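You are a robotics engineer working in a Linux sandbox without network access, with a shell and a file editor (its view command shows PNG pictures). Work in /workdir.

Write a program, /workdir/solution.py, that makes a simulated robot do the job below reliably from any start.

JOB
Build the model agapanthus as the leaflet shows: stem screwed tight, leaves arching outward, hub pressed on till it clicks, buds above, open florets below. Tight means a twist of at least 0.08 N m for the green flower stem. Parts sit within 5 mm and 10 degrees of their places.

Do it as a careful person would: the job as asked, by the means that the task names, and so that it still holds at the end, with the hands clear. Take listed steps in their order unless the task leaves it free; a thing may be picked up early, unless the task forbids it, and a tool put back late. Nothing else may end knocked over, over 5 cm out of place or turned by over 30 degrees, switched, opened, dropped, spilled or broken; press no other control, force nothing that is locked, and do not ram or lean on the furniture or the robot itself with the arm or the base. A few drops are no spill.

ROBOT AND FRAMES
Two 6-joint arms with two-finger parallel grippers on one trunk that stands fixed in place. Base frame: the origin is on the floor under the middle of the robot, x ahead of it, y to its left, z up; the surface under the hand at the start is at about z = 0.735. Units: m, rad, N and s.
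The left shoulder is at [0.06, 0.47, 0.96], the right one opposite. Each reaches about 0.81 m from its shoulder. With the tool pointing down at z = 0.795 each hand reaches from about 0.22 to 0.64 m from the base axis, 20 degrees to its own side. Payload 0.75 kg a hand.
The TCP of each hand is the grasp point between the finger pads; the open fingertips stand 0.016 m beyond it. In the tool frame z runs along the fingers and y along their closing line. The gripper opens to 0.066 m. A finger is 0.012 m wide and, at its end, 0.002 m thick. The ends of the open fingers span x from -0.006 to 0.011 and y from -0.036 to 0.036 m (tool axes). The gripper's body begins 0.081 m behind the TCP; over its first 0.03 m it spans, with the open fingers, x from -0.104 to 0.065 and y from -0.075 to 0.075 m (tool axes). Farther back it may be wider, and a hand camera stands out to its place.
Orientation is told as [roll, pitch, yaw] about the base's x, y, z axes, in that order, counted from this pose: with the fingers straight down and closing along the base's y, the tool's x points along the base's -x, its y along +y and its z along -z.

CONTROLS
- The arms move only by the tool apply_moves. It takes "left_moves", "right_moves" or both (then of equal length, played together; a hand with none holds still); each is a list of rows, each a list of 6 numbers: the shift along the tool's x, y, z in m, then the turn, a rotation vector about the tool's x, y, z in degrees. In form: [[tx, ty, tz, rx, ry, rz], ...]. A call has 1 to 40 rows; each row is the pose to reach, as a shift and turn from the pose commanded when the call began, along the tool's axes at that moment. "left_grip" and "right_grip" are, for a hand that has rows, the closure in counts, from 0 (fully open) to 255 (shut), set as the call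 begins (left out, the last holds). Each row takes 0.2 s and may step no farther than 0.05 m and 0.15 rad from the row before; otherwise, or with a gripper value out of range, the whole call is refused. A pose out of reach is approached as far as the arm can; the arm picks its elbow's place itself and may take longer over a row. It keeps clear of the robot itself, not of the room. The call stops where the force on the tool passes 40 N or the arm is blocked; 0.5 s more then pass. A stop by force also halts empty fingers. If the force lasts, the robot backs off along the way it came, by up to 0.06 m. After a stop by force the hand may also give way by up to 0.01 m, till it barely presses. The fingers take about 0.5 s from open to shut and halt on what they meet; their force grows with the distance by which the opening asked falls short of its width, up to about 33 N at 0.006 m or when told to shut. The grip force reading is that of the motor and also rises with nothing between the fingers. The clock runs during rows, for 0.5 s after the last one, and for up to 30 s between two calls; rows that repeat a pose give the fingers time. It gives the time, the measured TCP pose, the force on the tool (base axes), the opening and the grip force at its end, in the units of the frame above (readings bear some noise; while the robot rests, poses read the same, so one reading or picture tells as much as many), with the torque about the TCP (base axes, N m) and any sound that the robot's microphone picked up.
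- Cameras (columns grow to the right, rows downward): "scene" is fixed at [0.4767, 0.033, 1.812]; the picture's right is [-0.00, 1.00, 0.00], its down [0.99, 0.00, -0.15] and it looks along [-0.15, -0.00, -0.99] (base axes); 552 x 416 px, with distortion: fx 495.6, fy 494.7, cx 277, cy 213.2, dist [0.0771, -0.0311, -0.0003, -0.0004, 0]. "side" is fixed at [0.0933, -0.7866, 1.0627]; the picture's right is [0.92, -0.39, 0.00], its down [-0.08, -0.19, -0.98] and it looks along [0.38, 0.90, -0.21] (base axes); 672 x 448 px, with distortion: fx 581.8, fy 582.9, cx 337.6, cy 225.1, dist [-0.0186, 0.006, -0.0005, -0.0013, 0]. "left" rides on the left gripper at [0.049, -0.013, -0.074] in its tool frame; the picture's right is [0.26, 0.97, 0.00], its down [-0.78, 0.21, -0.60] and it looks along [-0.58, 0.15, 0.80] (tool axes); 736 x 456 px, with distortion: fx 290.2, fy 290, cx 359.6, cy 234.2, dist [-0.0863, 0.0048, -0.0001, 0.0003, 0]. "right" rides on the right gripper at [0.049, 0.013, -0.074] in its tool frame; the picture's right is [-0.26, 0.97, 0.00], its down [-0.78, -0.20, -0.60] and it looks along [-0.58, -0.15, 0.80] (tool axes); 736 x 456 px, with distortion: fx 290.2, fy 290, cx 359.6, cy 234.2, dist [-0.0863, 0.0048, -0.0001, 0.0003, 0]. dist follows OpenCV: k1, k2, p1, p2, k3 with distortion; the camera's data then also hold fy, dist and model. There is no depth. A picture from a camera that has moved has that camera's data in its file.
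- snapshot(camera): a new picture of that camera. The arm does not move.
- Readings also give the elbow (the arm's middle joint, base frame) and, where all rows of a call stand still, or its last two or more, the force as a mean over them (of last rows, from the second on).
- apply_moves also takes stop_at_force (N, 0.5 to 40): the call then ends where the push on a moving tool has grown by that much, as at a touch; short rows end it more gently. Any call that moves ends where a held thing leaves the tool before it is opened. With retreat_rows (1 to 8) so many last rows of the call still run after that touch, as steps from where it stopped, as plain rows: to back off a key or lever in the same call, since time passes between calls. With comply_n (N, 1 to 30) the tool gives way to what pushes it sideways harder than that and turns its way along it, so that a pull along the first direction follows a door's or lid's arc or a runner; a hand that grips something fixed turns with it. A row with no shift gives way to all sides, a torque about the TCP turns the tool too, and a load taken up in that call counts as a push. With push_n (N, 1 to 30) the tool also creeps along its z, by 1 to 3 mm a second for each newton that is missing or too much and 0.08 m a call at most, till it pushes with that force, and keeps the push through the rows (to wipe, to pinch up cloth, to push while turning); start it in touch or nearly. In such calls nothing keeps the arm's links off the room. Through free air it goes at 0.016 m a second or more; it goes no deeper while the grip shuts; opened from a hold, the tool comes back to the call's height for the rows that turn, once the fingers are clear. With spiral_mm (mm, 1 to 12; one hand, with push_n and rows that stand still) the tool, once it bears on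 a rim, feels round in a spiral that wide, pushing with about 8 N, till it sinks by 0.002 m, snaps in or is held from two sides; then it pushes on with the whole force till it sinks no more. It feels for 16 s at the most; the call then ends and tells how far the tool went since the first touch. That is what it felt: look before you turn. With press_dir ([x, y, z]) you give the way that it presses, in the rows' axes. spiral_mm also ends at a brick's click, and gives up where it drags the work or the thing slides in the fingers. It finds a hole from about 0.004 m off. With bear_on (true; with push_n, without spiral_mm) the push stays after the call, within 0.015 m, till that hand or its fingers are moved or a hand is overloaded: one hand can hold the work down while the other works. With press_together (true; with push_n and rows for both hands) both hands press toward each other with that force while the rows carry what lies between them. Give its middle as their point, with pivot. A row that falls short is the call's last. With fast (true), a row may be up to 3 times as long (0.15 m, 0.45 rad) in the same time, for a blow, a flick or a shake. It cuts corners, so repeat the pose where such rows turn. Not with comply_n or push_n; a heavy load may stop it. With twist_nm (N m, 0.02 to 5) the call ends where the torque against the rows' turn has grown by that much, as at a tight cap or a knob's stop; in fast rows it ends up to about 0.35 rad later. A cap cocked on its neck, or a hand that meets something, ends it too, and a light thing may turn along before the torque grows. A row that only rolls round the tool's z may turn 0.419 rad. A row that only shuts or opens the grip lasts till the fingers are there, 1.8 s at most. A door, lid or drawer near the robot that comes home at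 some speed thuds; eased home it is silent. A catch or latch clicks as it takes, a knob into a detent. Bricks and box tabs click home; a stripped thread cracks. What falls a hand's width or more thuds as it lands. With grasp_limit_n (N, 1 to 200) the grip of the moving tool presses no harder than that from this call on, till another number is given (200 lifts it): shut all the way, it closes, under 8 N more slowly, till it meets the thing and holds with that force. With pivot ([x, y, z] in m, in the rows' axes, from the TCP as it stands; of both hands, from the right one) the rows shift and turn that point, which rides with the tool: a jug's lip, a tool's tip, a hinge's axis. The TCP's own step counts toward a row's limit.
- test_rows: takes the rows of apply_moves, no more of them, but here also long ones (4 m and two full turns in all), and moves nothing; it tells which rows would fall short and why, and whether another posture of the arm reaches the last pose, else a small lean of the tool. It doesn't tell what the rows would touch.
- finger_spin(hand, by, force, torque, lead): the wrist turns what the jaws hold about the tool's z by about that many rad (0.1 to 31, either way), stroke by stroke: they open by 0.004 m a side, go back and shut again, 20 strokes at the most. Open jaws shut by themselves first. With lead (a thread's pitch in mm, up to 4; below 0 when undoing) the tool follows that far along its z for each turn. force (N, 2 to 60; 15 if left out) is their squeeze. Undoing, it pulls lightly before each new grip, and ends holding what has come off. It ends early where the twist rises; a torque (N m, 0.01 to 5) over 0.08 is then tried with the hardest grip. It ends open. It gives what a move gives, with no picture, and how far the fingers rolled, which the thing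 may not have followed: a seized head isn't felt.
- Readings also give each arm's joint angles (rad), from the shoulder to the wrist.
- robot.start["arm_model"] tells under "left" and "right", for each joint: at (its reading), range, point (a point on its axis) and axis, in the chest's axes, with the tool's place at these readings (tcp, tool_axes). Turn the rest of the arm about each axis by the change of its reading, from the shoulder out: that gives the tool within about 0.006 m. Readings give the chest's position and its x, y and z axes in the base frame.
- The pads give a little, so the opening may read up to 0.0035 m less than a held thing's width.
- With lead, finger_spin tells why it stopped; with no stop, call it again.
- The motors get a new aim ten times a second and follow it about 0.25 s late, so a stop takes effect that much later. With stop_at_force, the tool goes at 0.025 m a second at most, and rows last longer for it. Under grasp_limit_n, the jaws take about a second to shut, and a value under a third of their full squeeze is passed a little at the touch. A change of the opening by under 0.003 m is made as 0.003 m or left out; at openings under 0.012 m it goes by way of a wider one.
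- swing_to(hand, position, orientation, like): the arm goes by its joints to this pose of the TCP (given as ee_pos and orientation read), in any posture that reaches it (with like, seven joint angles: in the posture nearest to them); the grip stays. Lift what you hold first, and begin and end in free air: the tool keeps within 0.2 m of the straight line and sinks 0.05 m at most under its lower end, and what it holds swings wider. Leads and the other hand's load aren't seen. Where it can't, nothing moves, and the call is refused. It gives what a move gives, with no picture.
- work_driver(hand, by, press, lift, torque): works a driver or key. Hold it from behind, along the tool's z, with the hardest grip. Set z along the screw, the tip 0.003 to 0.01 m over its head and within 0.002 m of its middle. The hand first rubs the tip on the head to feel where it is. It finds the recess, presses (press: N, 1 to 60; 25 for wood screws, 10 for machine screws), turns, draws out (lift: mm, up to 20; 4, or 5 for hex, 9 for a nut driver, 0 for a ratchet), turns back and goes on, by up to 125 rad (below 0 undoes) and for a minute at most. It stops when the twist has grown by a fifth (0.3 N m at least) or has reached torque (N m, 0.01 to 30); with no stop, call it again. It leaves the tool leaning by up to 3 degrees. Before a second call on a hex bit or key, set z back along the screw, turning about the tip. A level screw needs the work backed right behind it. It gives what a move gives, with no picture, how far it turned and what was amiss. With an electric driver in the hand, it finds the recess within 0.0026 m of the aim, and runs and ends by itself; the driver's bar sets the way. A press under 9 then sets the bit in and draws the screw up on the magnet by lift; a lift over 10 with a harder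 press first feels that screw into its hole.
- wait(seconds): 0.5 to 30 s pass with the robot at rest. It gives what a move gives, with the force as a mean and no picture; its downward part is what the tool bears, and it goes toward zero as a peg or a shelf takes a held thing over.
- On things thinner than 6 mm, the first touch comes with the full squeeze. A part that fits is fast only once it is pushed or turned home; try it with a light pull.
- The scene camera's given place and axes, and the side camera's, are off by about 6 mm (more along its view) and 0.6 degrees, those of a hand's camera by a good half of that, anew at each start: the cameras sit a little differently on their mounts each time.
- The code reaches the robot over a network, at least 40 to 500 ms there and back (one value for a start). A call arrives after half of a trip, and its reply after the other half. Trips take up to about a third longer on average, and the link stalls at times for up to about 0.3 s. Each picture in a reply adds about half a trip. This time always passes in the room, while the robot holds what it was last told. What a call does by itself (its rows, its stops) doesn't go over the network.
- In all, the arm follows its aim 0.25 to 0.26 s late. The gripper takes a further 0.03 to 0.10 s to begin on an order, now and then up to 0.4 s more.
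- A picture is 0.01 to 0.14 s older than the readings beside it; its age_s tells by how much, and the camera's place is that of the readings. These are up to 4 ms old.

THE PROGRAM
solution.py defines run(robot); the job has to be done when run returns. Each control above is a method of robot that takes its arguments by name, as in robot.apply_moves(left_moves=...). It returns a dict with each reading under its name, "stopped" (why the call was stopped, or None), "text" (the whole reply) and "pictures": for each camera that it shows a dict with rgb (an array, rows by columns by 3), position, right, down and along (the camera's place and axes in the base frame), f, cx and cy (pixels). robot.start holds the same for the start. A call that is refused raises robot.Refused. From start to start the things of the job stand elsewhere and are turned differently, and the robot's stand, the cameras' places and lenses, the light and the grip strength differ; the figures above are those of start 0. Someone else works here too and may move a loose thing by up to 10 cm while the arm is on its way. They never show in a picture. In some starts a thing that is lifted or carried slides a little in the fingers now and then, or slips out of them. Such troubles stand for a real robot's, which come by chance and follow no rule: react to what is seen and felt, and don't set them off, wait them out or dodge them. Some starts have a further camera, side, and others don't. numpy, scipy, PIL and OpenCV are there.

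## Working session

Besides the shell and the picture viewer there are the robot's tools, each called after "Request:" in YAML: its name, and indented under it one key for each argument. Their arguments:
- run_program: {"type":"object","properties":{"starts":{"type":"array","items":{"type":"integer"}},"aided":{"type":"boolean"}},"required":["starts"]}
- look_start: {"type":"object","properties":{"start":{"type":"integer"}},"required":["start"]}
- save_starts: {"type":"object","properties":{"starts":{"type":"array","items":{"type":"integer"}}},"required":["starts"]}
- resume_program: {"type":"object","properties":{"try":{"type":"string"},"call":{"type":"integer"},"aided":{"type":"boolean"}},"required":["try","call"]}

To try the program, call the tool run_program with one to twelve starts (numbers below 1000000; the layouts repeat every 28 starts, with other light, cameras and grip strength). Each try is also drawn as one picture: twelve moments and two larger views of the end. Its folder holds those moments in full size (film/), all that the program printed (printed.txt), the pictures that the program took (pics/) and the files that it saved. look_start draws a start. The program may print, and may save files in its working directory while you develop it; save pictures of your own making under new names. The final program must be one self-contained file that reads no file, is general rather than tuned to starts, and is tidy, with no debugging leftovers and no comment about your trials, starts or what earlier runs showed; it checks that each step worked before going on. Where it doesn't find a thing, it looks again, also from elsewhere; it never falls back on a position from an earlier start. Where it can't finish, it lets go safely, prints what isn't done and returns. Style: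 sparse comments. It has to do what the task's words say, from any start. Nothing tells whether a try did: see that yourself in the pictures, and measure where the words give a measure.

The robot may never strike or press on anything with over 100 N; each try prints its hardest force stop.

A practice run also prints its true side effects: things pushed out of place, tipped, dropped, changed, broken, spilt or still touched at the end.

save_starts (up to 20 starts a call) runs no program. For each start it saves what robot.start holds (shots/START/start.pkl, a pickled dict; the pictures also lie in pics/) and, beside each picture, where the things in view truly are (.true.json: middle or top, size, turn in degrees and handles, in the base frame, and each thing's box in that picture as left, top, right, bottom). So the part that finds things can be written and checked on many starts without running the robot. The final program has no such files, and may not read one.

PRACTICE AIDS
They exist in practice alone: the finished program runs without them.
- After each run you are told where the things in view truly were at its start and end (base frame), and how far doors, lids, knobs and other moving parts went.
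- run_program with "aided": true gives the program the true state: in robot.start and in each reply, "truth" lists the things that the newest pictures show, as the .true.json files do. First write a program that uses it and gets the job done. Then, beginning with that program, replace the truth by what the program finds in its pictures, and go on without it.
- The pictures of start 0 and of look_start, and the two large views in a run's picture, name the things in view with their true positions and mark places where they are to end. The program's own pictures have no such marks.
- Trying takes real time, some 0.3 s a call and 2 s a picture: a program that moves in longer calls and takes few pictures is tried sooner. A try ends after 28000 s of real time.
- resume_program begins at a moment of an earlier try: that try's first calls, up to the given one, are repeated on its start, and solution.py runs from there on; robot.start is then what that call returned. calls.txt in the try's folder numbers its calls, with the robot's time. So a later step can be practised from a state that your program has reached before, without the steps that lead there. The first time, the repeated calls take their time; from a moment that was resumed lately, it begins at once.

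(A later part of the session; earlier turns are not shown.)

```bash
cd /workdir; cat src/70_task.py src/58_planner.py
```

```text
# ----------------------------------------------------------------- the job

ORDER = (STEM, LEAF, HUB, BUD, FLORET)


class Builder:
    """Goes through the leaflet's steps, and checks and mends the work as it goes."""

    def __init__(self, place):
        self.place, self.body, self.arms = place, place.body, place.arms
        self.handler = Handler(place)
        self.planner = self.handler.planner
        self.plinth, stem, hub = map(place.one, (PLINTH, STEM, HUB))
        in_line_with_a_leaf = spin(np.radians(np.arange(0, 360, 18)))
        self.seats = [
            Seat(STEM, self.plinth, ON_STUD, 0.0111, tight=0.0036),
            *[Seat(LEAF, self.plinth, slot @ shift(-0.0146 * EZ), 0.016, play=0.06) for slot in SLOTS],
            Seat(HUB, stem, ON_SPIGOT @ in_line_with_a_leaf, 0.011, tight=0.001),
            *[Seat(kind, hub, tube @ shift(0.0137 * EZ), 0.0133, play=0.11)
              for kind, tubes in ((BUD, BUD_TUBES), (FLORET, FLORET_TUBES)) for tube in tubes]]
        self.fasteners, self.fastened, self.site = {STEM: self.screw, HUB: self.press}, set(), np.zeros(3)

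    def done(self, seat):
        return seat.part and (seat.kind not in self.fasteners or seat in self.fastened)

    def vacate(self, seat):
        for other in self.seats:
            if other.part and other.base is seat.part:
                self.vacate(other)
        self.place.forget(seat.part)
        seat.vacate()

    def loose(self, *kinds):
        return [thing for thing in self.place.things if thing.kind in kinds and thing not in self.plinth.stack]

    def model_at(self, T, kinds=ORDER):
        """Points on the finished model, if its plinth had the pose T."""
        bases = {PLINTH: [T], STEM: [T @ ON_STUD], HUB: T @ ON_STUD @ ON_SPIGOT @ spin(np.radians([0, 36]))}
        return cloud_of([(seat.kind.mesh, base @ seat.local[0]) for seat in self.seats if seat.kind in kinds for base in bases[seat.base.kind]])

    def sites(self, movable):
        """Moves that bring the plinth within reach and clear of the rest, best first, each with the parts in its way."""
        bench, T = self.place.one(BENCH), self.plinth.T
        moves = grid(np.arange(-24, 10), np.arange(-20, 21), (0,)) / 100
        spots, ways = T[:3, 3] + moves, np.linspace(0, moves @ T[:3, :2], 16, axis=1)

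        def hindrance(things):
            gaps = cKDTree(carry(inv(T), cloud_of(standing(things)))[::3, :2]).query(ways, p=np.inf)[0] - 0.055
            return gaps.min(1) < np.minimum(gaps[:, 0] - 0.001, 0.012), 4 * ramp(gaps[:, -1], 0.11, 0) ** 2

        by_the_rack, other = (norm(spots[:, :2] - shoulder(hand)[:2], axis=1)
                              for hand in sorted(HANDS, key=lambda hand: norm(shoulder(hand) - self.place.one(RACK).centre)))
        near, far = np.sort([by_the_rack, other], 0)
        to_leaflet = -carry(inv(bench.T), spots)[:, 0]
        blocked, costs = hindrance(set(self.place.things) - {bench, *self.plinth.stack, *movable})
        costs += (4 * norm(moves, axis=1) + 0.5 * moves.any(1) + 12 * ramp(near, 0.5, 0.6) ** 2 + 20 * (near > 0.545)
                  + 3 * ramp(far, 0.6, 0.8) ** 2 + 2 * ramp(by_the_rack, 0.54, 0.62) + 4 * ramp(spots[:, 0], 0.37, 0.48) ** 2
                  + 3 * ramp(to_leaflet, 0.25, 0.12) ** 2 + ramp(to_leaflet, 0.22, 0.27))
        in_the_way = {}
        for thing in movable:
            in_the_way[thing], crowding = hindrance([thing])
            costs += np.minimum(crowding + 9 * in_the_way[thing], 5 if thing.kind is HUB else 2)
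        for k in np.argsort(costs):
            if not blocked[k] and to_leaflet[k] < 0.265:
                yield moves[k], [thing for thing in movable if in_the_way[thing][k]]

    def arrange(self):
        """Slides the plinth to where the hands can work all round it, and lays aside the parts that it would hem in."""
        if norm(self.plinth.T[:3, 3] - self.site) < 0.03:
            return
        movable = [thing for thing in self.loose(*ORDER) if not (thing.holder or at_home(thing)) and self.planner.takings(thing)]
        handle, grips = (self.seats[0].part, COLLAR) if self.seats[0].part else (self.plinth, STUD)
        for move, in_the_way in itertools.islice(self.sites(movable), 0, 40, 4):
            if (visits := self.planner.takings(handle, grips, np.linspace(0, move, 4)[1:], self.plinth.stack)) or not move.any():
                break
        else:
            raise Blocked('the plinth cannot be brought within reach')
        track = shift(np.linspace(0, move, 4)) @ self.plinth.T
        for thing in movable:
            if thing in in_the_way or not self.planner.takings(thing, more=[self.model_at(track[-1], (STEM, *ORDER[:ORDER.index(thing.kind)]))]):
                self.handler.take(thing, self.planner.taking(thing))
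                self.handler.put_down(self.arms[thing.holder], [self.model_at(track[-1]), *carry(track, PLINTH.mesh.skin)])
                self.place.review()
        if move.any():
            arm, grip = visits[0].arm, visits[0].grip
            self.handler.approach(arm, handle, grip)
            self.handler.close(arm, handle, grip)
            self.plinth.move(shift(arm.drag(move)) @ self.plinth.T)
            self.handler.release(arm)
            self.handler.measure({self.plinth: STANDING}, self.body.look(arm.hand))
        self.site = self.plinth.T[:3, 3]

    def screw(self, seat):
        """Runs the stem down by its shaft till the fingers slip, then tightens it by its wider collar."""
        stem, handler = seat.part, self.handler
        visit = self.planner.taking(stem, SHAFT)
        arm, heights, twists = visit.arm, [np.inf, np.inf], [0]
        handler.watch(arm, stem.T, visit.postures[::2])
        handler.approach(arm, stem, visit.grip)
        arm.hold = visit.grip
        while True:
            arm.grip(visit.grip.opening)
            arm.roll(-2.8 - SIDE[arm.hand] * arm.q[5], seat.T[:3, 3])
            handler.measure({stem: LOOSE, self.plinth: STANDING}, self.body.look(*HANDS))
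            heights.append(seat.offset(stem.T)[1])
            if not seat.holds(stem):
                raise Lost(stem)
            if heights[-1] > heights[-3] - 0.0005 or heights[-1] < 0.0007 and np.mean(twists) > 0.08:
                break
            arm.reach(pose(arm.tool[:3, :3], carry(seat.T @ visit.grip.tool, PAD) + heights[-1] * EZ) @ shift(-PAD), 0.0015)
            handler.close(arm, stem, visit.grip)
            centre, twists = carry(arm.tool, PAD), []
            for _ in range(4):
                arm.roll(1.4, centre, force=-EZ)
                twists.append(-arm.torque @ arm.tool[:3, 2])
        handler.release(arm)
        if heights[-1] > 0.001:
            raise Failure('the stem does not run down its thread')
        visit = self.planner.taking(stem, COLLAR)
        handler.approach(visit.arm, stem, visit.grip)
        handler.close(visit.arm, stem, visit.grip)
        for tool in stem.T @ spin(-np.arange(0.1, 0.45, 0.1)) @ inv(stem.T) @ visit.arm.tool:
            visit.arm.step(tool)
        handler.release(visit.arm)
        stem.move(seat.T)

    def press(self, seat):
        """Pushes on the top of the hub with shut fingers, harder and harder, till it clicks."""
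        hub, visit = seat.part, self.planner.taking(seat.part, CROWN)
        arm = visit.arm
        self.handler.watch(arm, hub.T @ shift(0.03 * EZ), visit.postures)
        self.handler.approach(arm, hub, visit.grip, self.body.look(arm.other.hand), short=0.004)
        arm.hold = visit.grip
        for force in (3, 8, 13, 17, 21, 25, 29):
            arm.step(hub.T @ visit.grip.tool, 0.002, force=-force * EZ)
            if self.body.clicked:
                break
        self.handler.release(arm)
        if not self.body.clicked:
            raise Failure('the hub did not click')

    def lay_aside(self, unless=None):
        for arm in self.arms.values():
            if arm.load and arm.load.kind is not unless:
                self.handler.put_down(arm, [self.model_at(self.plinth.T)])
                self.place.review()

    def fetch(self, seat):
        """Brings a part to a seat: the one in hand, one that is in the seat's way, or else the handiest."""
        loose = self.loose(seat.kind)
        if not loose:
            raise Failure('no %s is at hand' % seat.kind.name)
        loose = [thing for thing in loose if thing.holder] or [thing for thing in loose if norm(seat.offset(thing.T)[:2]) < 0.02] or loose
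        thing, step = self.planner.plan(loose, seat)
        if step:
            self.handler.bring(thing, seat, step)
            return thing
        if not loose[0].holder:
            self.unblock(self.place.rng.choice(loose))
        raise Blocked('no %s could be brought to its seat' % seat.name)

    def unblock(self, thing):
        """Picks up a part that is of no use as it lies, or else one that is in its way, or else pushes it along."""
        for part in sorted(self.loose(*ORDER), key=lambda part: norm(part.centre - thing.centre)):
            if norm(part.centre - thing.centre) < 0.06 and not at_home(part) and (visits := self.planner.takings(part)):
                return self.handler.take(part, visits[0])
        if not at_home(thing):
            self.handler.shove(thing)

    def install(self, seat):
        for other in self.seats:
            for thing in self.loose(other.kind):
                if not other.part and not thing.holder and other.base in self.plinth.stack and other.holds(thing):
                    other.fill(thing)
        self.lay_aside(unless=None if seat.part else seat.kind)
        self.arrange()
        if not seat.part:
            self.fastened.discard(seat)
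            self.body.clicked = False
            seat.fill(self.fetch(seat))
        if not self.done(seat):
            self.fasteners[seat.kind](seat)
            self.fastened.add(seat)

    def inspect(self):
        """Looks at the model from both sides, and frees the seats whose parts don't sit in them."""
        centres, views = np.array([thing.centre for thing in self.plinth.stack]), []
        for arm in self.arms.values():
            for _ in range(0 if arm.load else 2):
                views += self.place.peek(arm, (centres.min(0) + centres.max(0)) / 2, (0.26, 0.34), 0.3, [view.T for view in views])
        if len(views) < 2:
            raise Blocked('the model cannot be looked at')
        self.handler.measure({self.plinth: STANDING}, views)
        for seat in self.seats:
            if seat.part and not self.handler.sits(seat, seat.part, views):
                self.vacate(seat)
        if self.place.lost:
            self.place.review()

    def free_hands(self):
        """Opens and draws back hands that have lost their load or were closed on something else."""
        for arm in self.arms.values():
            thing = arm.load
            if arm.hold and (not thing or arm.opening < SHUT):
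                self.handler.release(arm)
                if thing:
                    self.place.forget(thing)

    def recover(self, troubles):
        self.body.call('wait', seconds=1.0)
        self.free_hands()
        *earlier, trouble = troubles
        doubted = [trouble.thing] if isinstance(trouble, Lost) and not trouble.thing.holder else []
        if isinstance(trouble, Blocked) or sum(str(other) == str(trouble) for other in earlier) % 2:
            self.lay_aside()
        if doubted or self.place.missing():
            self.place.review(doubted)
            self.inspect()

    def persist(self, step, *arguments, tries=6):
        """Tries a step till it works, putting things right in between."""
        troubles = []
        while len(troubles) < tries:
            try:
                if troubles:
                    self.recover(troubles)
                return step(*arguments)
            except Failure as failure:
                print('Setback:', failure)
                troubles.append(failure.with_traceback(None))
        with suppress(Failure):
            self.free_hands()

    def due(self):
        """The unfinished seats of the leaflet's earliest unfinished step: the upright ones first, then from far to near."""
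        seats = [seat for seat in self.seats if not self.done(seat)]
        return sorted((seat for seat in seats if seat.kind is seats[0].kind), key=lambda seat: (seat.T[2, 2] < 0.95, -seat.T[0, 3]))

    def build(self):
        rounds = Counter()
        while (seats := self.due()) and rounds[seats[0].kind] < 4:
            rounds[seats[0].kind] += 1
            for seat in seats:
                if all(self.done(other) for other in self.seats if ORDER.index(other.kind) < ORDER.index(seat.kind)):
                    self.persist(self.install, seat)
            self.persist(self.inspect, tries=3)

    def finish(self):
        for arm in self.arms.values():
            with suppress(Failure):
                if arm.load:
                    self.handler.put_down(arm)
        for arm in [*self.arms.values()] * 2:
            with suppress(Failure):
                self.place.park(arm)
        undone = [seat.name for seat in self.seats if not self.done(seat)]
        print('Not done: ' + ', '.join(undone) if undone else 'The agapanthus is built.')


def run(robot):
    try:
        place = Workplace(Body(robot))
        place.survey()
        builder = Builder(place)
    except Failure as failure:
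        print('Nothing is built:', failure)
        return
    builder.build()
    builder.finish()


# ---------------------------------------------------------------- planning

Meeting = namedtuple('Meeting', 'giver posture grip')
HANDOVER, DEAREST = 2.0, 16.0


def key_of(grip):
    return grip.tool.tobytes(), grip.opening


def at_home(thing):
    return thing.kind in HOMES and thing.T[2, 2] > 0.98


def way_out(thing):
    return thing.T[:3, 2] if thing.T[2, 3] > TABLE + 0.15 else EZ


class Planner:
    """Works out by which hands and grips a part can get to its seat."""

    def __init__(self, place):
        self.place, self.arms = place, place.arms
        spots = carry(place.one(BENCH).T, place.rng.uniform([-0.27, -0.36, 0.07], [-0.07, 0.3, 0.42], (30000, 3)))
        tools = pose(Rotation.random(len(spots), place.rng).as_matrix(), spots)
        self.in_the_air, self.pairings = {}, {}
        for arm in self.arms.values():
            q, costs = effort(arm.calibration, tools[:, None] @ APPROACH[::2])
            good = (costs < 0.7) & (norm(spots - shoulder(OTHER[arm.hand]), axis=1) < 0.78)
            self.in_the_air[arm] = tools[good], q[good], costs[good] + 3 * (spots[good, 2] - TABLE)

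    def takings(self, thing, grips=None, ways=(), along=(), more=()):
        """The visits by which a free hand gets hold of a thing, best first. Unless grips are given, it is to be lifted."""
        room = self.place.room(without=[thing, *along], more=more)
        if grips is None:
            grips = GRIPS[thing.kind] + ([] if at_home(thing) else PICKING_GRIPS.get(thing.kind, []))
            ways = np.outer((0.02, 0.04), way_out(thing))
        visits = [Visit(arm, room, grip, turned(thing.T, thing.kind), np.reshape(ways, (-1, 3)))
                  for arm in self.arms.values() if not arm.load for grip in grips]
        return sorted((visit for visit in visits if np.isfinite(visit.cost)), key=lambda visit: visit.cost + visit.grip.dislike)

    def taking(self, thing, grips=None, ways=()):
        for visit in self.takings(thing, grips, ways):
            return visit
        raise Blocked('no hand gets at the %s' % thing.kind.name)

    def partners(self, kind, held):
        """The grips that leave room for a hand that holds a part, each with its tool poses and how tight these are."""
        if key_of(held) not in self.pairings:
            hand = Room([cloud_of(hand_meshes(T, held.opening)) for T in APPROACH] + [cloud_of(hand_meshes(np.eye(4), held.width))], -1)
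            self.pairings[key_of(held)] = partners = []
            for grip in GRIPS[kind]:
                tools = turned(np.eye(4), kind)[::2] @ grip.tool
                gaps = hand.clearance(inv(held.tool) @ tools[:, None] @ APPROACH, hand_balls(grip.opening)).min(1) - 0.003
                if gaps.max() > 0:
                    partners.append((grip, tools[gaps > 0], tightness(gaps[gaps > 0])))
        return self.pairings[key_of(held)]

    def meeting(self, giver, room, kind, held, grip, tools, crowding):
        """Where the other hand can take over what the giver holds, or None."""
        taker, balls = giver.other, hand_balls(grip.opening)
        offered, postures, costs = self.in_the_air[giver]
        some = np.nonzero(room.tree.query(offered[:, :3, 3], distance_upper_bound=0.07)[0] > 0.06)[0][:8000 // len(tools)]
        runs, totals = effort(taker.calibration, (offered[some, None] @ inv(held.tool) @ tools)[:, :, None] @ APPROACH[::2])
        totals += costs[some, None] + crowding
        loaded = np.r_[hand_balls(held.opening), load_balls(kind, inv(held.tool))]
        for i, j in zip(*np.unravel_index(np.argsort(totals, None)[:min(80, np.isfinite(totals).sum())], totals.shape)):
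            posture = postures[some[i]]
            if (room.arm_clearance(giver.calibration, posture, loaded).min() > 0.015
                    and room.arm_clearance(taker.calibration, runs[i, j], balls).min() > 0.015
                    and Room([cloud_of(giver.meshes(q)[3:]) for q in posture]).arm_clearance(taker.calibration, runs[i, j], balls).min() > 0.015):
                return Meeting(giver, posture[-1], grip._replace(tool=tools[j]))
        return None

    def plan(self, things, seat):
        """Finds the cheapest chain of holds by which one of the things gets to a seat.

        Returns that thing and the chain's first step, a Visit or a Meeting; or else two Nones.
        """
        room = self.place.room(without=things if len(things) == 1 else ())
        ways = np.outer((seat.depth / 2, seat.depth + HOVER), seat.T[:3, 2])
        placings, reached, queue, numbers = {}, set(), [], itertools.count()

        def placing(arm, grip):
            if (arm, key_of(grip)) not in placings:
                placings[arm, key_of(grip)] = Visit(arm, room, grip, seat.poses, ways)
            return placings[arm, key_of(grip)]

        def offer(cost, arm, grip, *rest):
            to_come = min(placing(arm, grip).cost if grip.inserts else np.inf, HANDOVER + easiest)
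            heapq.heappush(queue, (cost + to_come, next(numbers), cost, arm, grip, *rest))

        easiest = min(placing(arm, grip).cost + grip.dislike for arm in self.arms.values() for grip in GRIPS[seat.kind] if grip.inserts)
        for thing in things:
            if thing.holder:
                offer(0, self.arms[thing.holder], self.arms[thing.holder].hold._replace(tool=inv(thing.T)), thing, None, None)
            for visit in () if thing.holder else self.takings(thing):
                offer(visit.cost + visit.grip.dislike, visit.arm, visit.pattern, thing, visit, None)
        best = DEAREST, None, None
        while queue and queue[0][0] < best[0]:
            cost, arm, grip, thing, first, passing = heapq.heappop(queue)[2:]
            if (arm, key_of(grip)) in reached:
                continue
            meeting = passing and self.meeting(arm.other, room, seat.kind, *passing)
            if meeting or not passing:
                reached.add((arm, key_of(grip)))
                if grip.inserts and cost + placing(arm, grip).cost < best[0]:
                    best = cost + placing(arm, grip).cost, thing, first or meeting or placing(arm, grip)
                for partner, tools, crowding in self.partners(seat.kind, grip) if cost + HANDOVER + easiest < best[0] else ():
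                    offer(cost + HANDOVER + partner.dislike + crowding.min(), arm.other, partner,
                          thing, first or meeting, (grip, partner, tools, crowding))
        return best[1:]
```

```bash
cd /workdir; cat src/55_survey.py src/50_motion.py
```

```text
# ------------------------------------------------------------------ survey

KIT = {BOARD: 1, RACK: 1, PLINTH: 1, STEM: 1, LEAF: 4, BUD: 6, HUB: 1, FLORET: 5}
STANDS = (BOARD, RACK, PLINTH)
HOMES = {STEM: (RACK, RACK_PEGS), LEAF: (RACK, RACK_SLOTS), BUD: (BOARD, BOARD_HOLES)}
PARKED = np.array([-0.15, -0.35, 1.75, 0, 1.35, 0])
PARKED_WITH_LOAD = np.array([0.45, 0.2, 1.35, 0, 1.35, 0])


class Workplace:
    """What is known about the things on the table, and the looking that keeps it up to date."""

    def __init__(self, body):
        self.body, self.rig, self.arms, self.rng = body, body.rig, body.arms, body.rng
        self.things, self.lost = [], []

    def all(self, kind):
        return [thing for thing in self.things if thing.kind is kind]

    def one(self, kind):
        if not self.all(kind):
            raise Failure('the %s was not found' % kind.name)
        return self.all(kind)[0]

    def missing(self):
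        return [kind for kind, count in KIT.items() if len(self.all(kind)) < count]

    def forget(self, thing):
        self.things = [other for other in self.things if other not in thing.stack]
        self.lost.append(thing)

    def add(self, found):
        """Takes note of a thing, which may be one that was lost."""
        thing = min((thing for thing in self.lost if thing.kind is found.kind), key=lambda t: norm(t.centre - found.centre), default=found)
        if thing is not found:
            self.lost.remove(thing)
            turn = heading(thing.T) - heading(found.T)
            thing.move(found.T @ spin(turn - wrap(turn, np.pi / 2)) if thing.kind is PLINTH else found.T)
        self.things += thing.stack

    def room(self, arm=None, without=(), more=()):
        """The obstacles; for an arm, with the other arm among them. What is unknown is given a wide berth."""
        clouds = [carry(thing.T, thing.mesh.skin) for thing in self.things if not thing.holder and thing not in without]
        if arm is not None:
            clouds.append(arm.other.cloud())
        if not self.all(BENCH):
            clouds.append(grid((0.58,), np.arange(-0.7, 0.7, 0.015), np.arange(TABLE, 1.6, 0.015)))
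        floor = TABLE
        if not (self.all(PLINTH) and self.all(RACK)):
            floor = max([TABLE + 0.17] + [cloud_of(standing(thing.stack))[:, 2].max() for thing in self.lost])
        return Room(clouds + list(more), floor)

    def park(self, arm):
        goal = PARKED_WITH_LOAD if arm.load else PARKED
        if distance(arm.q, goal) > 0.03:
            arm.travel(goal, self.room(arm))

    def go(self, arm, postures):
        """Brings an arm to the first of some postures; tells whether the other arm had to give way."""
        postures = np.atleast_2d(postures)
        if Room([arm.other.cloud()], 0).arm_clearance(arm.calibration, postures, arm.balls()).min() > 0.012:
            with suppress(Blocked):
                arm.travel(postures[0], self.room(arm))
                return False
        self.park(arm.other)
        arm.travel(postures[0], self.room(arm))
        return True

    def aim_camera(self, arm, points, distances, lowest, dislike, room, blockers):
        """Brings an arm's camera to where it sees some points. `dislike` rates the directions that it could look from."""
        middle = points.mean(0)
        q, cameras = viewpoints(arm.calibration, middle, distances, self.rng, 3000, lowest)
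        sight = carry(inv(arm.calibration.camera(arm.q)), middle)
        if abs(sight[0]) < 0.4 * sight[2] and abs(sight[1] / sight[2] + 0.3) < 0.2:
            q, cameras = np.r_[q, [arm.q]], np.r_[cameras, [arm.calibration.camera(arm.q)]]
        rays, way = cameras[:, :3, 3] - middle, distance(q, arm.q)
        costs = 6 * norm(rays, axis=1) + dislike(unit(rays)) + 0.5 * way + 0.2 * (way > 0)
        ranking, some = np.argsort(costs + 9 * (arm.calibration.tool(q)[:, 2, 3] < TABLE + 0.08) * bool(self.missing())), []
        for batch in np.array_split(ranking, 1 + len(ranking) // 100):
            if len(some) < 50 and len(batch):
                some += list(batch[room.arm_clearance(arm.calibration, q[batch], hand_balls(OPEN)) > 0.022])
        if not some:
            raise Blocked('the %s hand finds no place to look from' % arm.hand)
        backdrop = standing(thing for thing in self.things if thing.kind in (STEM, LEAF, BUD, FLORET))
        unclear = [4 * hidden(eye, points, blockers).mean() + hidden(eye, 2 * points - eye, backdrop).mean() for eye in cameras[some, :3, 3]]
        goal = q[some[np.argmin(costs[some] + unclear)]]
        if distance(goal, arm.q) > 0:
            self.go(arm, goal)
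        arm.grip(OPEN)

    def peek(self, arm, target, distances, lowest, others=()):
        """A picture of the target from another side than some other camera poses; none if it can't be had."""
        sides = np.array([T[:3, 3] for T in others if norm(T[:3, 3] - target) < distances[1] + 0.03] + [target - EZ]) - target
        points = target + grid((-0.015, 0.015), (-0.015, 0.015), (0.01,))
        try:
            self.aim_camera(arm, points, distances, lowest, lambda rays: 2 * ramp(angle(rays[:, None], sides).min(1), 0.8, 0),
                            self.room(arm), standing(self.things) + arm.other.meshes(arm.other.q))
        except Blocked:
            return []
        return self.body.look(arm.hand)

    def close_ups(self, target, count, earlier=(), distances=(0.2, 0.32), lowest=0.45):
        views = []
        for arm in sorted(self.arms.values(), key=lambda arm: norm(shoulder(arm.hand) - target)):
            for _ in range(0 if arm.load else count - len(views)):
                views += self.peek(arm, target, distances, lowest, [view.T for view in (*earlier, *views)])
        return views

    def tour(self, arm, targets, distances, count, lowest):
        """Pictures of the targets from postures that differ widely."""
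        room = self.room(arm)
        q, _ = viewpoints(arm.calibration, targets, distances, self.rng, 4000, lowest)
        q = q[(np.abs(q[:, 3]) < 1.7) & (np.abs(q[:, 5]) < 2.3)][:300]
        q = q[room.arm_clearance(arm.calibration, q, arm.balls()) >= HORIZON - 1e-3]
        stops, views = list(q[spread_out(q * [3, 3, 3, 1, 2, 0.7], count)]) if len(q) else [], []
        while stops:
            with suppress(Failure):
                arm.travel(stops.pop(np.argmin(distance(np.array(stops), arm.q))), room)
                views += self.body.look(arm.hand)
        return views

    def calibrate(self):
        """Learns the arms' errors from pictures of the leaflet and the table; returns those pictures."""
        views, untied = [], set(HANDS)
        for arm in self.arms.values():
            self.park(arm)
        for _ in range(3):
            for hand, arm in self.arms.items():
                tour = self.tour(arm, [0.62, 0.05, TABLE + 0.1], (0.24, 0.45), 8, 0.3)
                if hand in untied and any(fit_mount(self.rig, view) for view in sorted(tour, key=backlight, reverse=True)):
                    untied.remove(hand)
                views += tour
                for x, y in ((0.45, 0.08), (0.58, 0.4), (0.35, 0.38)):
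                    views += self.peek(arm, np.array([x, 0.07 - SIDE[hand] * y, TABLE]), (0.28, 0.36), 0.8, [arm.calibration.camera(arm.q)])
                self.park(arm)
            for view in views:
                view.refresh()
            landmarks = Landmarks(views)
            fitting = landmarks.adjust(self.rig)
            if all(sum(n >= 25 for n, view in zip(fitting, views) if view.name == hand) >= 6 for hand in HANDS):
                bench = find_bench(landmarks.points)
                if bench and not untied:
                    self.rig.keep()
                    self.things.append(bench)
                    return views
        raise Failure('the arms could not be calibrated')

    def confirm(self, thing, views, least, spread=LOOSE, reaches=(10, 5, 3, 2)):
        """Whether the views show a thing about where it was; if so, its pose is brought up to date."""
        before = thing.T
        if settle(self.rig, thing, views, self.things, STANDING if thing.kind in STANDS else spread, reaches) > least:
            return True
        thing.move(before)
        return False

    def search(self, views):
        """Adds whatever is missing and shows in the views."""
        for ghost in [Thing(thing.kind, thing.T) for thing in self.lost]:
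            if self.confirm(ghost, views, 0.6) and plausible(ghost, self.things):
                self.add(ghost)
        for kind in STANDS:
            if kind in self.missing() and (stand := find_stand(self.rig, kind, views, self.things)):
                self.add(stand)
        if not self.all(PLINTH):
            return
        for kind, (home, places) in HOMES.items():
            if kind in self.missing() and self.all(home):
                for part in find_at(self.rig, kind, self.one(home).T @ places, views, self.things)[:KIT[kind] - len(self.all(kind))]:
                    self.add(part)
        for kind in (FLORET, BUD, HUB, STEM, LEAF):
            while kind in self.missing() and (part := find_part(self.rig, kind, views, self.things, self.rng)):
                self.add(part)

    def leads(self, views):
        """Places worth a closer look: odd patches of colour, where things went missing, and what the views leave out."""
        colours = Colours(views, self.things)
        for hue in dict.fromkeys(kind.hue for kind in self.missing() if kind not in STANDS and self.all(PLINTH)):
            yield from itertools.islice(colours.seeds(hue), 3)
        for thing in self.lost:
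            yield np.r_[thing.centre[:2], TABLE + 0.01]
        spots = grid(np.arange(-0.34, 0.145, 0.02), np.arange(-0.47, 0.48, 0.02), (0.012,))
        spots = carry(self.one(BENCH).T, spots[(spots[:, 0] < -0.01) | (np.abs(spots[:, 1]) > 0.22)])
        stands = standing(thing for thing in self.things if thing.kind in STANDS)
        spots[hidden(np.array([0.45, 0, 9]), spots, stands), 2] += 0.035
        seen = sum(view.at(view.free, view.project(spots)) * ~hidden(view.T[:3, 3], spots, standing(self.things))
                   * (norm(spots - view.T[:3, 3], axis=1) < 0.42) for view in views)
        blind = spots[seen <= seen.min() + 1]
        yield from blind[np.argsort(-cKDTree(blind).query_ball_point(blind, 0.09, return_length=True))]

    def hunt(self, views):
        """Looks from ever new places for what is missing."""
        visited = [np.zeros(3)]
        self.search(views)
        while self.missing() and len(visited) < 14:
            visited.append(next((lead for lead in self.leads(views) if norm(visited - lead, axis=1).min() > 0.05), visited[-1]))
            distances = (0.32, 0.45) if set(STANDS) & set(self.missing()) else (0.2, 0.32)
            views = views + self.close_ups(visited[-1], 2, views, distances)
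            self.search(views)

    def review(self, doubted=()):
        """Looks again at everything around things that are lost or in doubt, and then for what is missing."""
        for arm in self.arms.values():
            with suppress(Blocked):
                self.park(arm)
        views, spots = self.body.look(*self.body.fixed), []
        for thing in [*doubted, *self.lost]:
            if all(norm(thing.centre[:2] - spot) > 0.1 for spot in spots):
                spots.append(thing.centre[:2])
                views += self.close_ups(np.r_[spots[-1], TABLE + 0.03], 3, distances=(0.3, 0.42), lowest=0.65)
        riders = [rider for thing in self.things for rider in thing.riders]
        for thing in self.things[1:]:
            if not thing.holder and thing not in riders and any(norm(thing.centre[:2] - spot) < 0.15 for spot in spots):
                if not self.confirm(thing, views, 0.5):
                    self.forget(thing)
        self.hunt(views)

    def survey(self):
        views = self.calibrate() + self.body.look(*self.body.fixed)
        fit(self.rig, {self.one(BENCH): STANDING * [1, 1, 0.05, 0.3, 3, 1]}, views[::-2], [], (24, 12, 6, 4))
        self.things += filter(None, (find_stand(self.rig, kind, views, self.things) for kind in STANDS))
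        fit(self.rig, dict.fromkeys(self.things[1:], STANDING), views, self.things, (4, 2), learn=True)
        self.rig.keep()
        for view in views:
            view.refresh()
        self.hunt(views)


# ------------------------------------------------------------------ motion

OPEN, SHUT = 0.0659, 0.0002
STIFFNESS = np.array([43.0, 265, 227, 78, 37, 10.4])


class Arm:
    """One arm. Its joints sag and stick, so what it is told (its aim) is kept apart from where it is (q)."""
    SAG = np.array([0, 45, 18, 78, 40, 0]) / 1000
    STICKING = np.array([2.5, 8.5, 8, 3, 5, 4.5]) / 1000
    STICKING_UNDER_LOAD = np.array([0, 19, 0, 0, 0, 0]) / 1000
    LEAST_TURN = np.array([0.7, 2, 2, 2, 2, 2]) / 1000

    def __init__(self, body, hand):
        self.body, self.hand, self.calibration = body, hand, body.rig.arms[hand]
        self.q = self.aim = self.opening = self.force = self.torque = self.load = self.hold = None
        self.aim_known = False
        self.bias, self.correction = np.zeros(6), np.eye(4)

    @property
    def other(self):
        return self.body.arms[OTHER[self.hand]]

    @property
    def tool(self):
        return self.correction @ self.calibration.tool(self.q)

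    def joints(self, T):
        return self.calibration.joints(inv(self.correction) @ T)

    def balls(self, opening=None):
        balls = hand_balls(self.opening if opening is None else opening)
        return balls if self.load is None else np.r_[balls, load_balls(self.load.kind, self.load.T)]

    def meshes(self, q):
        return arm_meshes(self.hand, q + self.calibration.zeros, self.calibration.tool(q), self.opening)

    def cloud(self, q=None):
        """Points on the arm and its load, as it stands or at the joint angles q."""
        q = self.q if q is None else q
        return cloud_of(self.meshes(q) + ([(self.load.mesh, self.calibration.tool(q) @ self.load.T)] if self.load else []))

    def lag(self, q, way):
        """How far beyond their aim the joints come to rest after turning in the directions `way`."""
        tool, elbow, wrist = chain(self.hand, q[..., None, :] + 1e-5 * np.eye(7, 6))
        height = 0.35 * elbow[..., 2] + 0.55 * wrist[..., 2] + 0.45 * tool[..., 2, 3]
        load = (height[..., 6:] - height[..., :6]) / 1e-5
        return self.bias + self.SAG * load - (self.STICKING + self.STICKING_UNDER_LOAD * np.abs(load)) * way

    def lose_aim(self):
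        self.aim, self.aim_known = self.q - np.clip(0, self.lag(self.q, 1), self.lag(self.q, -1)), False

    def send(self, aims, **options):
        """Runs through joint aims, with further rows where they lie too far apart."""
        aims = np.r_[[self.aim], aims]
        while True:
            poses = fk(self.hand, aims)
            steps = twist_to(poses[:-1], poses[1:])
            long = np.nonzero((norm(steps[:, :3], axis=1) > 0.148) | (norm(steps[:, 3:], axis=1) > 0.049))[0]
            if not len(long):
                break
            aims = np.insert(aims, long + 1, (aims[long] + aims[long + 1]) / 2, 0)
        for first in range(1, len(aims), 40):
            rows = twist_to(np.eye(4), inv(poses[first - 1]) @ poses[first:first + 40])
            options[self.hand + '_moves'] = np.c_[rows[:, 3:], np.degrees(rows[:, :3])].tolist()
            reply = self.body.call('apply_moves', **options)
            self.aim = aims[first:first + 40][-1]
            trouble = reply['stopped'] or next((reply[key] for key in reply if 'out of reach' in key), None)
            if trouble:
                self.lose_aim()
                raise Failure('the %s arm stopped: %s' % (self.hand, trouble))

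    def regain_aim(self):
        T = fk(self.hand, self.aim)
        self.body.call('swing_to', hand=self.hand, position=T[:3, 3].tolist(), like=np.insert(self.aim, 2, 0).tolist(),
                       orientation=Rotation.from_matrix(T[:3, :3] @ DOWN).as_euler('xyz').tolist())
        self.aim_known = True

    def travel(self, goal, room):
        """Goes to the joint angles `goal` by a free way, the more slowly the closer things are."""
        route = Route(room, self.calibration, (self.q, goal), self.balls())
        path = route.path(self.body.rng)
        gaps, poses = route.gaps(path), fk(self.hand, np.r_[[self.q], path])
        steps = twist_to(poses[:-1], poses[1:])
        pace = np.clip(gaps / HORIZON, 0.25, 1) ** 1.3
        rows = np.r_[0, np.cumsum(np.maximum(norm(steps[:, :3], axis=1) / 0.13, norm(steps[:, 3:], axis=1) / 0.04) / pace)]
        marks = np.linspace(0, rows[-1], 2 + int(rows[-1]))
        marks = np.r_[marks[:-1], marks[-1] - marks[1] * np.array([0.4, 0.1, 0])]
        path = np.stack([np.interp(marks, rows, joint) for joint in np.r_[[self.q], path].T], 1)
        aims = path[1:] - self.lag(path[1:], np.tanh(np.diff(path, axis=0) / np.diff(marks)[:, None].clip(1e-6) / 0.002))
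        if not self.aim_known:
            freest = np.interp(marks[1:], rows[1:], gaps).argmax()
            self.send(aims[:freest + 1])
            self.regain_aim()
            aims = aims[freest:]
        self.send(np.r_[aims, aims[-1:], [goal - self.lag(goal, 0)]])
        self.bias, self.correction = np.zeros(6), np.eye(4)

    def drive(self, path, learning=0.0, force=(0, 0, 0), point=PAD, **options):
        """Follows a short joint path, while a point of the tool pushes with a force."""
        torques = jacobian(self.hand, self.q + self.calibration.zeros).T @ np.r_[np.cross(self.tool[:3, :3] @ point, force), force]
        way = np.clip(np.diff(np.r_[[self.q], path], axis=0) * len(path) / self.LEAST_TURN, -1, 1)
        self.send(path - self.lag(path, way) + torques / STIFFNESS, **options)
        self.bias = np.clip(self.bias + learning * np.clip(self.q - path[-1], -0.006, 0.006), -0.012, 0.012)

    def step(self, goal, stride=0.0025, **manner):
        """Moves the tool straight to a pose nearby."""
        twist = twist_to(self.tool, goal)
        count = 1 + int(max(norm(twist[3:]), 0.08 * norm(twist[:3])) / stride)
        path = self.joints(nudged(self.tool, np.linspace(0, 1, count + 1)[1:, None] * twist))[0]
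        self.drive(self.q + wrap(path - self.q), **manner)

    def turns_for(self, moves, point, joints):
        """Small turns of some of the joints that shift a point of the tool."""
        J = jacobian(self.hand, self.q + self.calibration.zeros)
        J = np.r_[0.03 * J[:3], J[3:] - skew(self.tool[:3, :3] @ point) @ J[:3]] * joints
        return moves @ np.linalg.pinv(J)[:, 3:].T

    def nudge(self, move, point=PAD, learning=0.3):
        """Shifts a point of the tool by a few millimetres without the shoulder, which sticks the most."""
        goal = self.q + self.turns_for(move, point, [1, 0, 1, 1, 1, 1])
        self.drive(np.linspace(self.q, goal, 2 + int(norm(move) / 0.0025))[1:], learning)

    def roll(self, by, centre, **manner):
        """Turns the upright hand about its pads, which stay over a centre."""
        path = self.q + np.linspace(0, SIDE[self.hand] * by, 2 + int(abs(by) / 0.14))[1:, None] * np.eye(6)[5]
        misses = centre - carry(self.correction @ self.calibration.tool(path), PAD)
        self.drive(path + self.turns_for(misses * [1, 1, 0], PAD, [1, 0, 0, 1, 1, 0]), **manner)

    def drag(self, move):
        """Slides a heavy thing over the table, taking up a part of its weight; returns how far it came."""
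        start, pull, length = self.tool, 1.0, norm(move)
        for _ in range(60):
            done = (self.tool[:3, 3] - start[:3, 3]) @ unit(move)
            if done > length - 0.004:
                break
            ahead = min(0.012, length - done)
            self.step(shift((done + ahead) * unit(move)) @ start, 0.004, force=pull * unit(move) + 5 * EZ)
            made = (self.tool[:3, 3] - start[:3, 3]) @ unit(move) - done
            pull = np.clip(pull + 0.7 * np.clip(1 - made / ahead, -1, 1), 0, 10)
        self.step(self.tool)
        return (self.tool[:3, 3] - start[:3, 3]) * [1, 1, 0]

    def reach(self, goal, tolerance=0.001, point=PAD, tries=8, stride=0.0025):
        """Brings a point of the tool to where the pose `goal` puts it; returns how far off it stays."""
        for _ in range(tries):
            miss = carry(goal, point) - carry(self.tool, point)
            if norm(miss) > 0.0045 or norm(twist_to(self.tool, goal)[:3]) > 0.04:
                self.step(goal, stride, learning=0.15)
            elif norm(miss) > tolerance:
                self.nudge(0.8 * miss, point)
        return norm(carry(goal, point) - carry(self.tool, point))

    def grip(self, opening, **options):
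        counts = int(np.clip(round(255 * (1 - opening / OPEN)), 0, 255))
        if abs(opening - self.opening) > 0.001 or not opening:
            self.send([self.aim], **{self.hand + '_grip': counts}, **options)


class Body:
    """The robot: its arms, its cameras and its microphone."""

    def __init__(self, robot):
        self.robot, self.rng = robot, np.random.default_rng(0)
        pictures = robot.start['pictures']
        self.rig = Rig({hand: inv(read_pose(robot.start, hand)) @ given_pose(pictures[hand]) for hand in HANDS})
        self.arms = {hand: Arm(self, hand) for hand in HANDS}
        self.fixed = {name: Station((0.012, 0.008), given_pose(pictures[name])) for name in pictures if name not in HANDS}
        self.clicked = False
        self.read(robot.start)
        for arm in self.arms.values():
            arm.lose_aim()

    def read(self, reply):
        for hand, arm in self.arms.items():
            arm.q, arm.opening = read_joints(reply, hand), reply[hand + '_opening']
            arm.force, arm.torque = np.array(reply[hand + '_force']), np.array(reply[hand + '_ft_torque'])
        self.clicked |= any(sound in str(reply.get('heard')) for sound in ('click', 'snap'))

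    def call(self, control, **arguments):
        try:
            reply = getattr(self.robot, control)(**arguments)
        except self.robot.Refused as refusal:
            raise Failure('%s was refused: %s' % (control, refusal)) from None
        if 'left_ee_pos' in reply:
            self.read(reply)
        return reply

    def look(self, *cameras):
        pictures = {name: self.call('snapshot', camera=name)['pictures'][name] for name in cameras}
        stations = dict(self.fixed)
        for hand, arm in self.arms.items():
            stations[hand] = Station((0.0015, 0.0005), calibration=arm.calibration, q=arm.q)
        openings = {hand: arm.opening for hand, arm in self.arms.items()}
        return [View(picture, name, stations, openings) for name, picture in pictures.items()]
```

```bash
cd /workdir; cat src/37_find.py; cat tl.py; ls runs | tail -10; ls runs/032_start12 runs/032_start12/d; cat runs/032_start12/printed.txt | tail -20
```

```text
# ----------------------------------------------------------- finding things

STANDING = np.array([2e-4, 2e-4, 0.2, 0.01, 0.01, 1e-4])
LOOSE = np.array([0.2, 0.2, 0.2, 0.01, 0.01, 0.005])
CELL = 0.0025
FIELD = np.arange(0.14, 0.86, CELL), np.arange(-0.62, 0.72, CELL)


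def backlight(view):
    """How bright it is behind the fingertips of a hand's own picture."""
    around = grid((-0.01, 0.005, 0.02), (-0.03, 0.03), (0.012, 0.025))
    return np.sqrt(view.at(view.rgb.max(2), view.project(carry(view.station.tool, around))) / 255).mean()


def fit_mount(rig, view):
    """Ties a hand's camera to the fingertips that it sees."""
    arm, opening = rig.arms[view.name], view.openings[view.name]
    bodies = [finger(*rings, tone=tone, side=side, opening=opening)
              for side in (1, -1) for rings, tone in (((TIP, KNUCKLE), 'black'), (FINGER_ROOT, None))]
    fingers = Thing(Kind('fingers', *bodies), np.eye(4), view.name)
    view.robot = []
    lines = fit(rig, {fingers: np.repeat([0.005, 0.004], 3)}, [view], [], (36, 20, 10, 5, 4, 4))
    if agreement(lines[fingers]) < 0.7:
        return False
    arm.given_mount = inv(fingers.T) @ arm.mount
    arm.set(np.zeros(18))
    at = 18 * HANDS.index(view.name) + np.arange(12, 18)
    at_tips = np.c_[skew(arm.mount[:3, 3]), np.eye(3)] / 0.0004
    rig.certainty[np.ix_(at, at)] += at_tips.T @ at_tips
    return True


def best_views(views, X, count, blockers=()):
    """The views that show the points X best, from different sides."""
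    def worth(view):
        seen = view.at(view.free, view.project(X)) * ~hidden(view.T[:3, 3], X, blockers)
        return seen.mean() ** 2 * view.focal[0] / norm(view.T[:3, 3] - X.mean(0))

    worths, chosen = np.array([worth(view) for view in views]), []
    sides = np.array([view.T[:3, 3] for view in views]) - X.mean(0)
    while len(chosen) < count and worths.max() > 15:
        chosen.append(worths.argmax())
        worths *= np.minimum(angle(sides, sides[chosen[-1]]) / 0.4, 1) ** 0.5
    return [views[k] for k in chosen]


def standing(things, but=None):
    """The (mesh, pose) pairs of the things that no hand holds."""
    return [(thing.mesh, thing.T) for thing in things if thing is not but and not thing.holder]


def outposts(thing):
    skin = thing.mesh.skin
    return carry(thing.T, skin[::len(skin) // 40])


def settle(rig, thing, views, known, spread=LOOSE, reaches=(6, 3, 2)):
    """Fits a thing to its best views; returns how well it agrees with them, also without the most telling one."""
    views = best_views(views, outposts(thing), 4, standing(known, thing))
    if len(views) < 2:
        return 0.0
    lines = sorted(fit(rig, {thing: spread}, views, known, reaches)[thing], key=lambda line: line.tally()[0])
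    return min(agreement(lines), agreement(lines[:-1]) + 0.2)


def find_bench(points):
    """The pose of the table with its leaflet, from the landmarks on the leaflet."""
    x, y, z = points[(points[:, 2] > TABLE + 0.03) & (points[:, 2] < TABLE + 0.3) & (np.abs(points[:, 0] - 0.65) < 0.25)].T
    if len(x) < 30:
        return None
    foot = x - (z - TABLE) * np.tan(LEAN)
    slants = foot - np.linspace(-0.3, 0.3, 31)[:, None] * y
    on = np.abs(slants - np.median(slants, 1, keepdims=True)) < 0.005
    on = on[on.sum(1).argmax()]
    line, middle = np.polyfit(y[on], foot[on], 1), np.percentile(y[on], [1, 99]).mean()
    return Thing(BENCH, pose(axis_rot(2, -np.arctan(line[0])), [np.polyval(line, middle), middle, TABLE]))


def overhead(views, tone, height):
    """The mean of the views' maps of a tone, laid on a level plane."""
    X = grid(*FIELD, (height,)).astype(np.float32)
    total, count = 0, 0.3
    for view in views:
        uv = view.project(X).astype(np.float32).reshape(len(FIELD[0]), -1, 2)
        seen = cv2.remap(view.free, uv, None, cv2.INTER_NEAREST)
        total, count = total + seen * (cv2.remap(view.map(tone), uv, None, cv2.INTER_LINEAR) / 255), count + seen
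    return (total / count).astype(np.float32)


def footprint(kind):
    """What the plinth's edges, or a board's wood, look like from above."""
    span = np.arange(-1, 1.001, 1 / np.ceil((kind.mesh.radius + 0.02) / CELL))
    cells = grid(span, span) * (len(span) - 1) / 2 * CELL
    if kind is PLINTH:
        near, far = np.sort(np.abs(cells), 1).T
        lines = 3.0 * ((np.abs(far - 0.032) < CELL) & (near < 0.009)) + (np.abs(far - 0.05) < CELL / 2)
        blank = (lines == 0) & (far < 0.047) & (far > 0.014)
        pattern = lines / lines.sum() - blank / blank.sum()
    else:
        off = cKDTree(kind.mesh.skin[:, :2]).query(cells)[0]
        pattern = 2.5 * (off < 0.004) - 1.5 * (off < 0.02)
    return pattern.reshape(len(span), -1).astype(np.float32)


def find_stand(rig, kind, views, known):
    """Looks for the plinth, the rack or the board."""
    plan = overhead(views, *(('edge', TABLE + 0.0394) if kind is PLINTH else ('wood', TABLE + 0.018)))
    for stand in known:
        if stand.kind in (BOARD, RACK) and kind is not PLINTH:
            cells = (carry(stand.T, 1.05 * stand.mesh.skin)[:, :2] - [FIELD[0][0], FIELD[1][0]]) / CELL
            cv2.fillConvexPoly(plan, cv2.convexHull(cells[:, ::-1].astype(np.int32)), 0)
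    pattern, guesses = footprint(kind), []
    for degrees in range(0, 90 if kind is PLINTH else 180, 4):
        match = cv2.filter2D(plan, -1, ndimage.rotate(pattern, degrees, reshape=False, order=1), borderType=cv2.BORDER_CONSTANT)
        i, j = np.unravel_index(match.argmax(), match.shape)
        guesses.append((match[i, j], pose(axis_rot(2, np.radians(degrees)), [FIELD[0][i], FIELD[1][j], TABLE])))
    T = max(guesses, key=lambda guess: guess[0])[1]
    things = [Thing(kind, T @ spin(k * np.pi / 2)) for k in range(4 if kind is RACK else 1)]
    scores = [settle(rig, thing, views, known, STANDING, (12, 6, 3)) for thing in things]
    return things[np.argmax(scores)] if max(scores) > 0.5 else None


class Colours:
    """What the views show of green and blue, apart from the things that are known."""

    def __init__(self, views, known):
        self.views, self.known, self.open = views, known, {}
        for view in views:
            meshes = [(thing.mesh, thing.seen_in(view)) for thing in known]
            free = view.free & (1 - view.shade([carry(thing.T, thing.mesh.skins[1]) for thing in known if thing.kind is BENCH]))
            for tone in HUES:
                self.open[view, tone] = free & (1 - cv2.dilate(view.silhouettes(meshes, tone), np.ones((7, 7))))

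    def share(self, tone, X, views, blur=0):
        """For each point, how much of the tone the views show there."""
        total, count = 0, 0.6
        for view in views:
            uv = view.project(X)
            seen = view.at(self.open[view, tone], uv)
            image = cv2.dilate(view.map(tone), np.ones((2 * blur + 1,) * 2))
            total, count = total + seen * (view.at(image, uv) / 255), count + seen
        return total / count

    def likeness(self, kind, T, views, blur=0):
        shares = [self.share(tone, carry(T, probes), views, blur) for tone, probes in kind.mesh.probes.items()]
        return np.mean([(share ** 2).mean(-1) for share in shares], 0) ** 0.5

    def seeds(self, tone):
        """Points in the room where unexplained patches of a tone meet."""
        points = [np.zeros((0, 3))]
        for view in self.views:
            _, _, stats, centres = cv2.connectedComponentsWithStats((view.map(tone) > 128) & self.open[view, tone])
            large = [k for k in 1 + np.argsort(-stats[1:, 4])[:12] if stats[k, 4] > 12]
            for ray in view.rays(centres[large]) if large else ():
                lengths = (TABLE + np.arange(0.004, 0.3, 0.004) - view.T[2, 3]) / ray[2]
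                points.append(view.T[:3, 3] + lengths[lengths > 0.05, None] * ray)
        points = np.concatenate(points)
        points = points[np.all([(points[:, k] > FIELD[k][0]) & (points[:, k] < FIELD[k][-1]) for k in (0, 1)], 0)]
        share = self.share(tone, points, self.views, 2) - 0.5 * (points[:, 2] - TABLE)
        while len(points) and share.max() > 0.35:
            seed = points[share.argmax()]
            yield seed
            share[norm(points - seed, axis=1) < 0.022] = 0

    def pose_at(self, kind, seed, rng):
        """The pose around a seed in which a part covers most of its colours."""
        around = seed + grid(*[(-0.015, 0, 0.015)] * 2, (0.003,))
        views = best_views(self.views, around, 5, standing(self.known))
        R = np.r_[Rotation.random(700, rng).as_matrix(), rng.choice(kind.rests, 500)[:, :3, :3], np.tile(np.eye(3), (200, 1, 1))]
        R = axis_rot(2, rng.uniform(0, 2 * np.pi, len(R))) @ R
        anchors = rng.choice(kind.mesh.probes[kind.hue], (2, len(R))).mean(0)
        T = pose(R, seed - (R @ anchors[..., None])[..., 0])
        T[700::2, 2, 3] -= np.minimum(kind.lowest(T[700::2]) - TABLE, 0.025)
        for size, keep in ((1, 60), (0.8, 30), (0.6, 20), (0.4, 10), (0.25, 6), (0.15, 4), (0, 1)) if views else ():
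            height = kind.lowest(T) - TABLE
            odd = 15 * np.maximum(-0.004 - height, 0) + 0.05 * ramp(height, 0.003, 0.015)
            T = T[np.argsort(odd - self.likeness(kind, T, views, int(size > 0.7)))[:keep]]
            change = size * rng.normal(size=(480 // keep, keep, 6)) * np.repeat([0.25, 0.004], 3)
            change[0] = 0
            T = (T @ pose(rot(change[..., :3].reshape(-1, 3)).reshape(-1, keep, 3, 3), change[..., 3:] + kind.centre)
                 @ shift(-kind.centre)).reshape(-1, 4, 4)
        return T[0]


def plausible(thing, known):
    """Whether a thing lies on something, and not inside anything."""
    skin = carry(thing.T, thing.mesh.skin)
    gaps = cKDTree(cloud_of(standing(known)), balanced_tree=False).query(skin, distance_upper_bound=0.02)[0]
    x, y, z = carry(inv(next(other.T for other in known if other.kind is BENCH)), skin).T
    sunk = z < np.where((x > -0.335) & (np.abs(y) < 0.47), -0.005, -0.012)
    return gaps.min() < 0.012 and np.mean(gaps < 0.003) < (0.6 if thing.kind is LEAF else 0.4) and not sunk.any()


def find_part(rig, kind, views, known, rng):
    """Looks for a part that is not among the known things, wherever and however it lies."""
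    colours = Colours(views, known)
    for seed in itertools.islice(colours.seeds(kind.hue), 5):
        T = colours.pose_at(kind, seed, rng)
        things = [Thing(kind, T)]
        if kind in (BUD, FLORET):
            things.append(Thing(BUD if kind is FLORET else FLORET, T))
        if kind is STEM:
            things.append(Thing(kind, T @ shift(2 * kind.mesh.middle) @ spin(np.pi, 0)))
        if kind is HUB:
            foot = carry(T, kind.centre) - kind.centre
            things += [Thing(kind, shift(foot) @ spin(np.radians(turn))) for turn in (0, 18, 36, 54)]
        scores = []
        for thing in things:
            scores.append(settle(rig, thing, views, known) * plausible(thing, known))
            if scores[-1] > 0.85:
                break
        if max(scores) > 0.6 and things[np.argmax(scores)].kind is kind:
            return things[np.argmax(scores)]
    return None


def find_at(rig, kind, places, views, known):
    """The parts that stand at some of the given places."""
    colours, found = Colours(views, known), []
    for T in places[colours.likeness(kind, places, views, 1) > 0.3]:
        thing = Thing(kind, T)
        if settle(rig, thing, views, known, [0.05, 0.05, 0.05, 0.002, 0.002, 0.001], (4, 2)) > 0.6 and plausible(thing, known):
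            found.append(thing)
    return found
import sys
run, lo, hi = sys.argv[1], int(sys.argv[2]), int(sys.argv[3]); skip = sys.argv[4].split(',') if len(sys.argv) > 4 else ['drive', 'travel']
for l in open('runs/%s/trace.txt' % run):
    if l[0] == '[' and lo <= int(l[1:].split()[0]) <= hi:
        head, rest = l.split('] ', 1)
        if not any(rest.strip().startswith(s) for s in skip): print(head.split()[0][1:], ' '.join(rest.split())[:230])
031_start6
031_start8
032_start0
032_start12
032_start14
032_start2
032_start5
032_start7
032_start8
032_start9
runs/032_start12:
calls.txt
d
f
film
film.png
log.pkl
pics
printed.txt
solution.py
trace.txt

runs/032_start12/d:
hunt_124.pkl
hunt_166.pkl
hunt_55.pkl
recover_112.pkl
recover_159.pkl
stem0_108.pkl
stem0_227.pkl
    self.handler.bring(thing, seat, step)
    ~~~~~~~~~~~~~~~~~~^^^^^^^^^^^^^^^^^^^
  File "solution.py", line 2186, in bring
    return self.insert(seat, step)
           ~~~~~~~~~~~^^^^^^^^^^^^
  File "solution.py", line 2581, in f
    r = old(*a, **k)
  File "solution.py", line 2166, in insert
    if not any(enter() for _ in range(4)):
           ~~~^^^^^^^^^^^^^^^^^^^^^^^^^^^
  File "solution.py", line 2166, in <genexpr>
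    if not any(enter() for _ in range(4)):
               ~~~~~^^
  File "solution.py", line 2144, in enter
    aside, height, _ = self.sight(arm, seat, afresh=gap > 0.002)
                       ~~~~~~~~~~^^^^^^^^^^^^^^^^^^^^^^^^^^^^^^^
  File "solution.py", line 2582, in f
    if after: after(r, *a, **k)
              ~~~~~^^^^^^^^^^^^
TypeError: traced.<locals>.<lambda>() got an unexpected keyword argument 'afresh'
```

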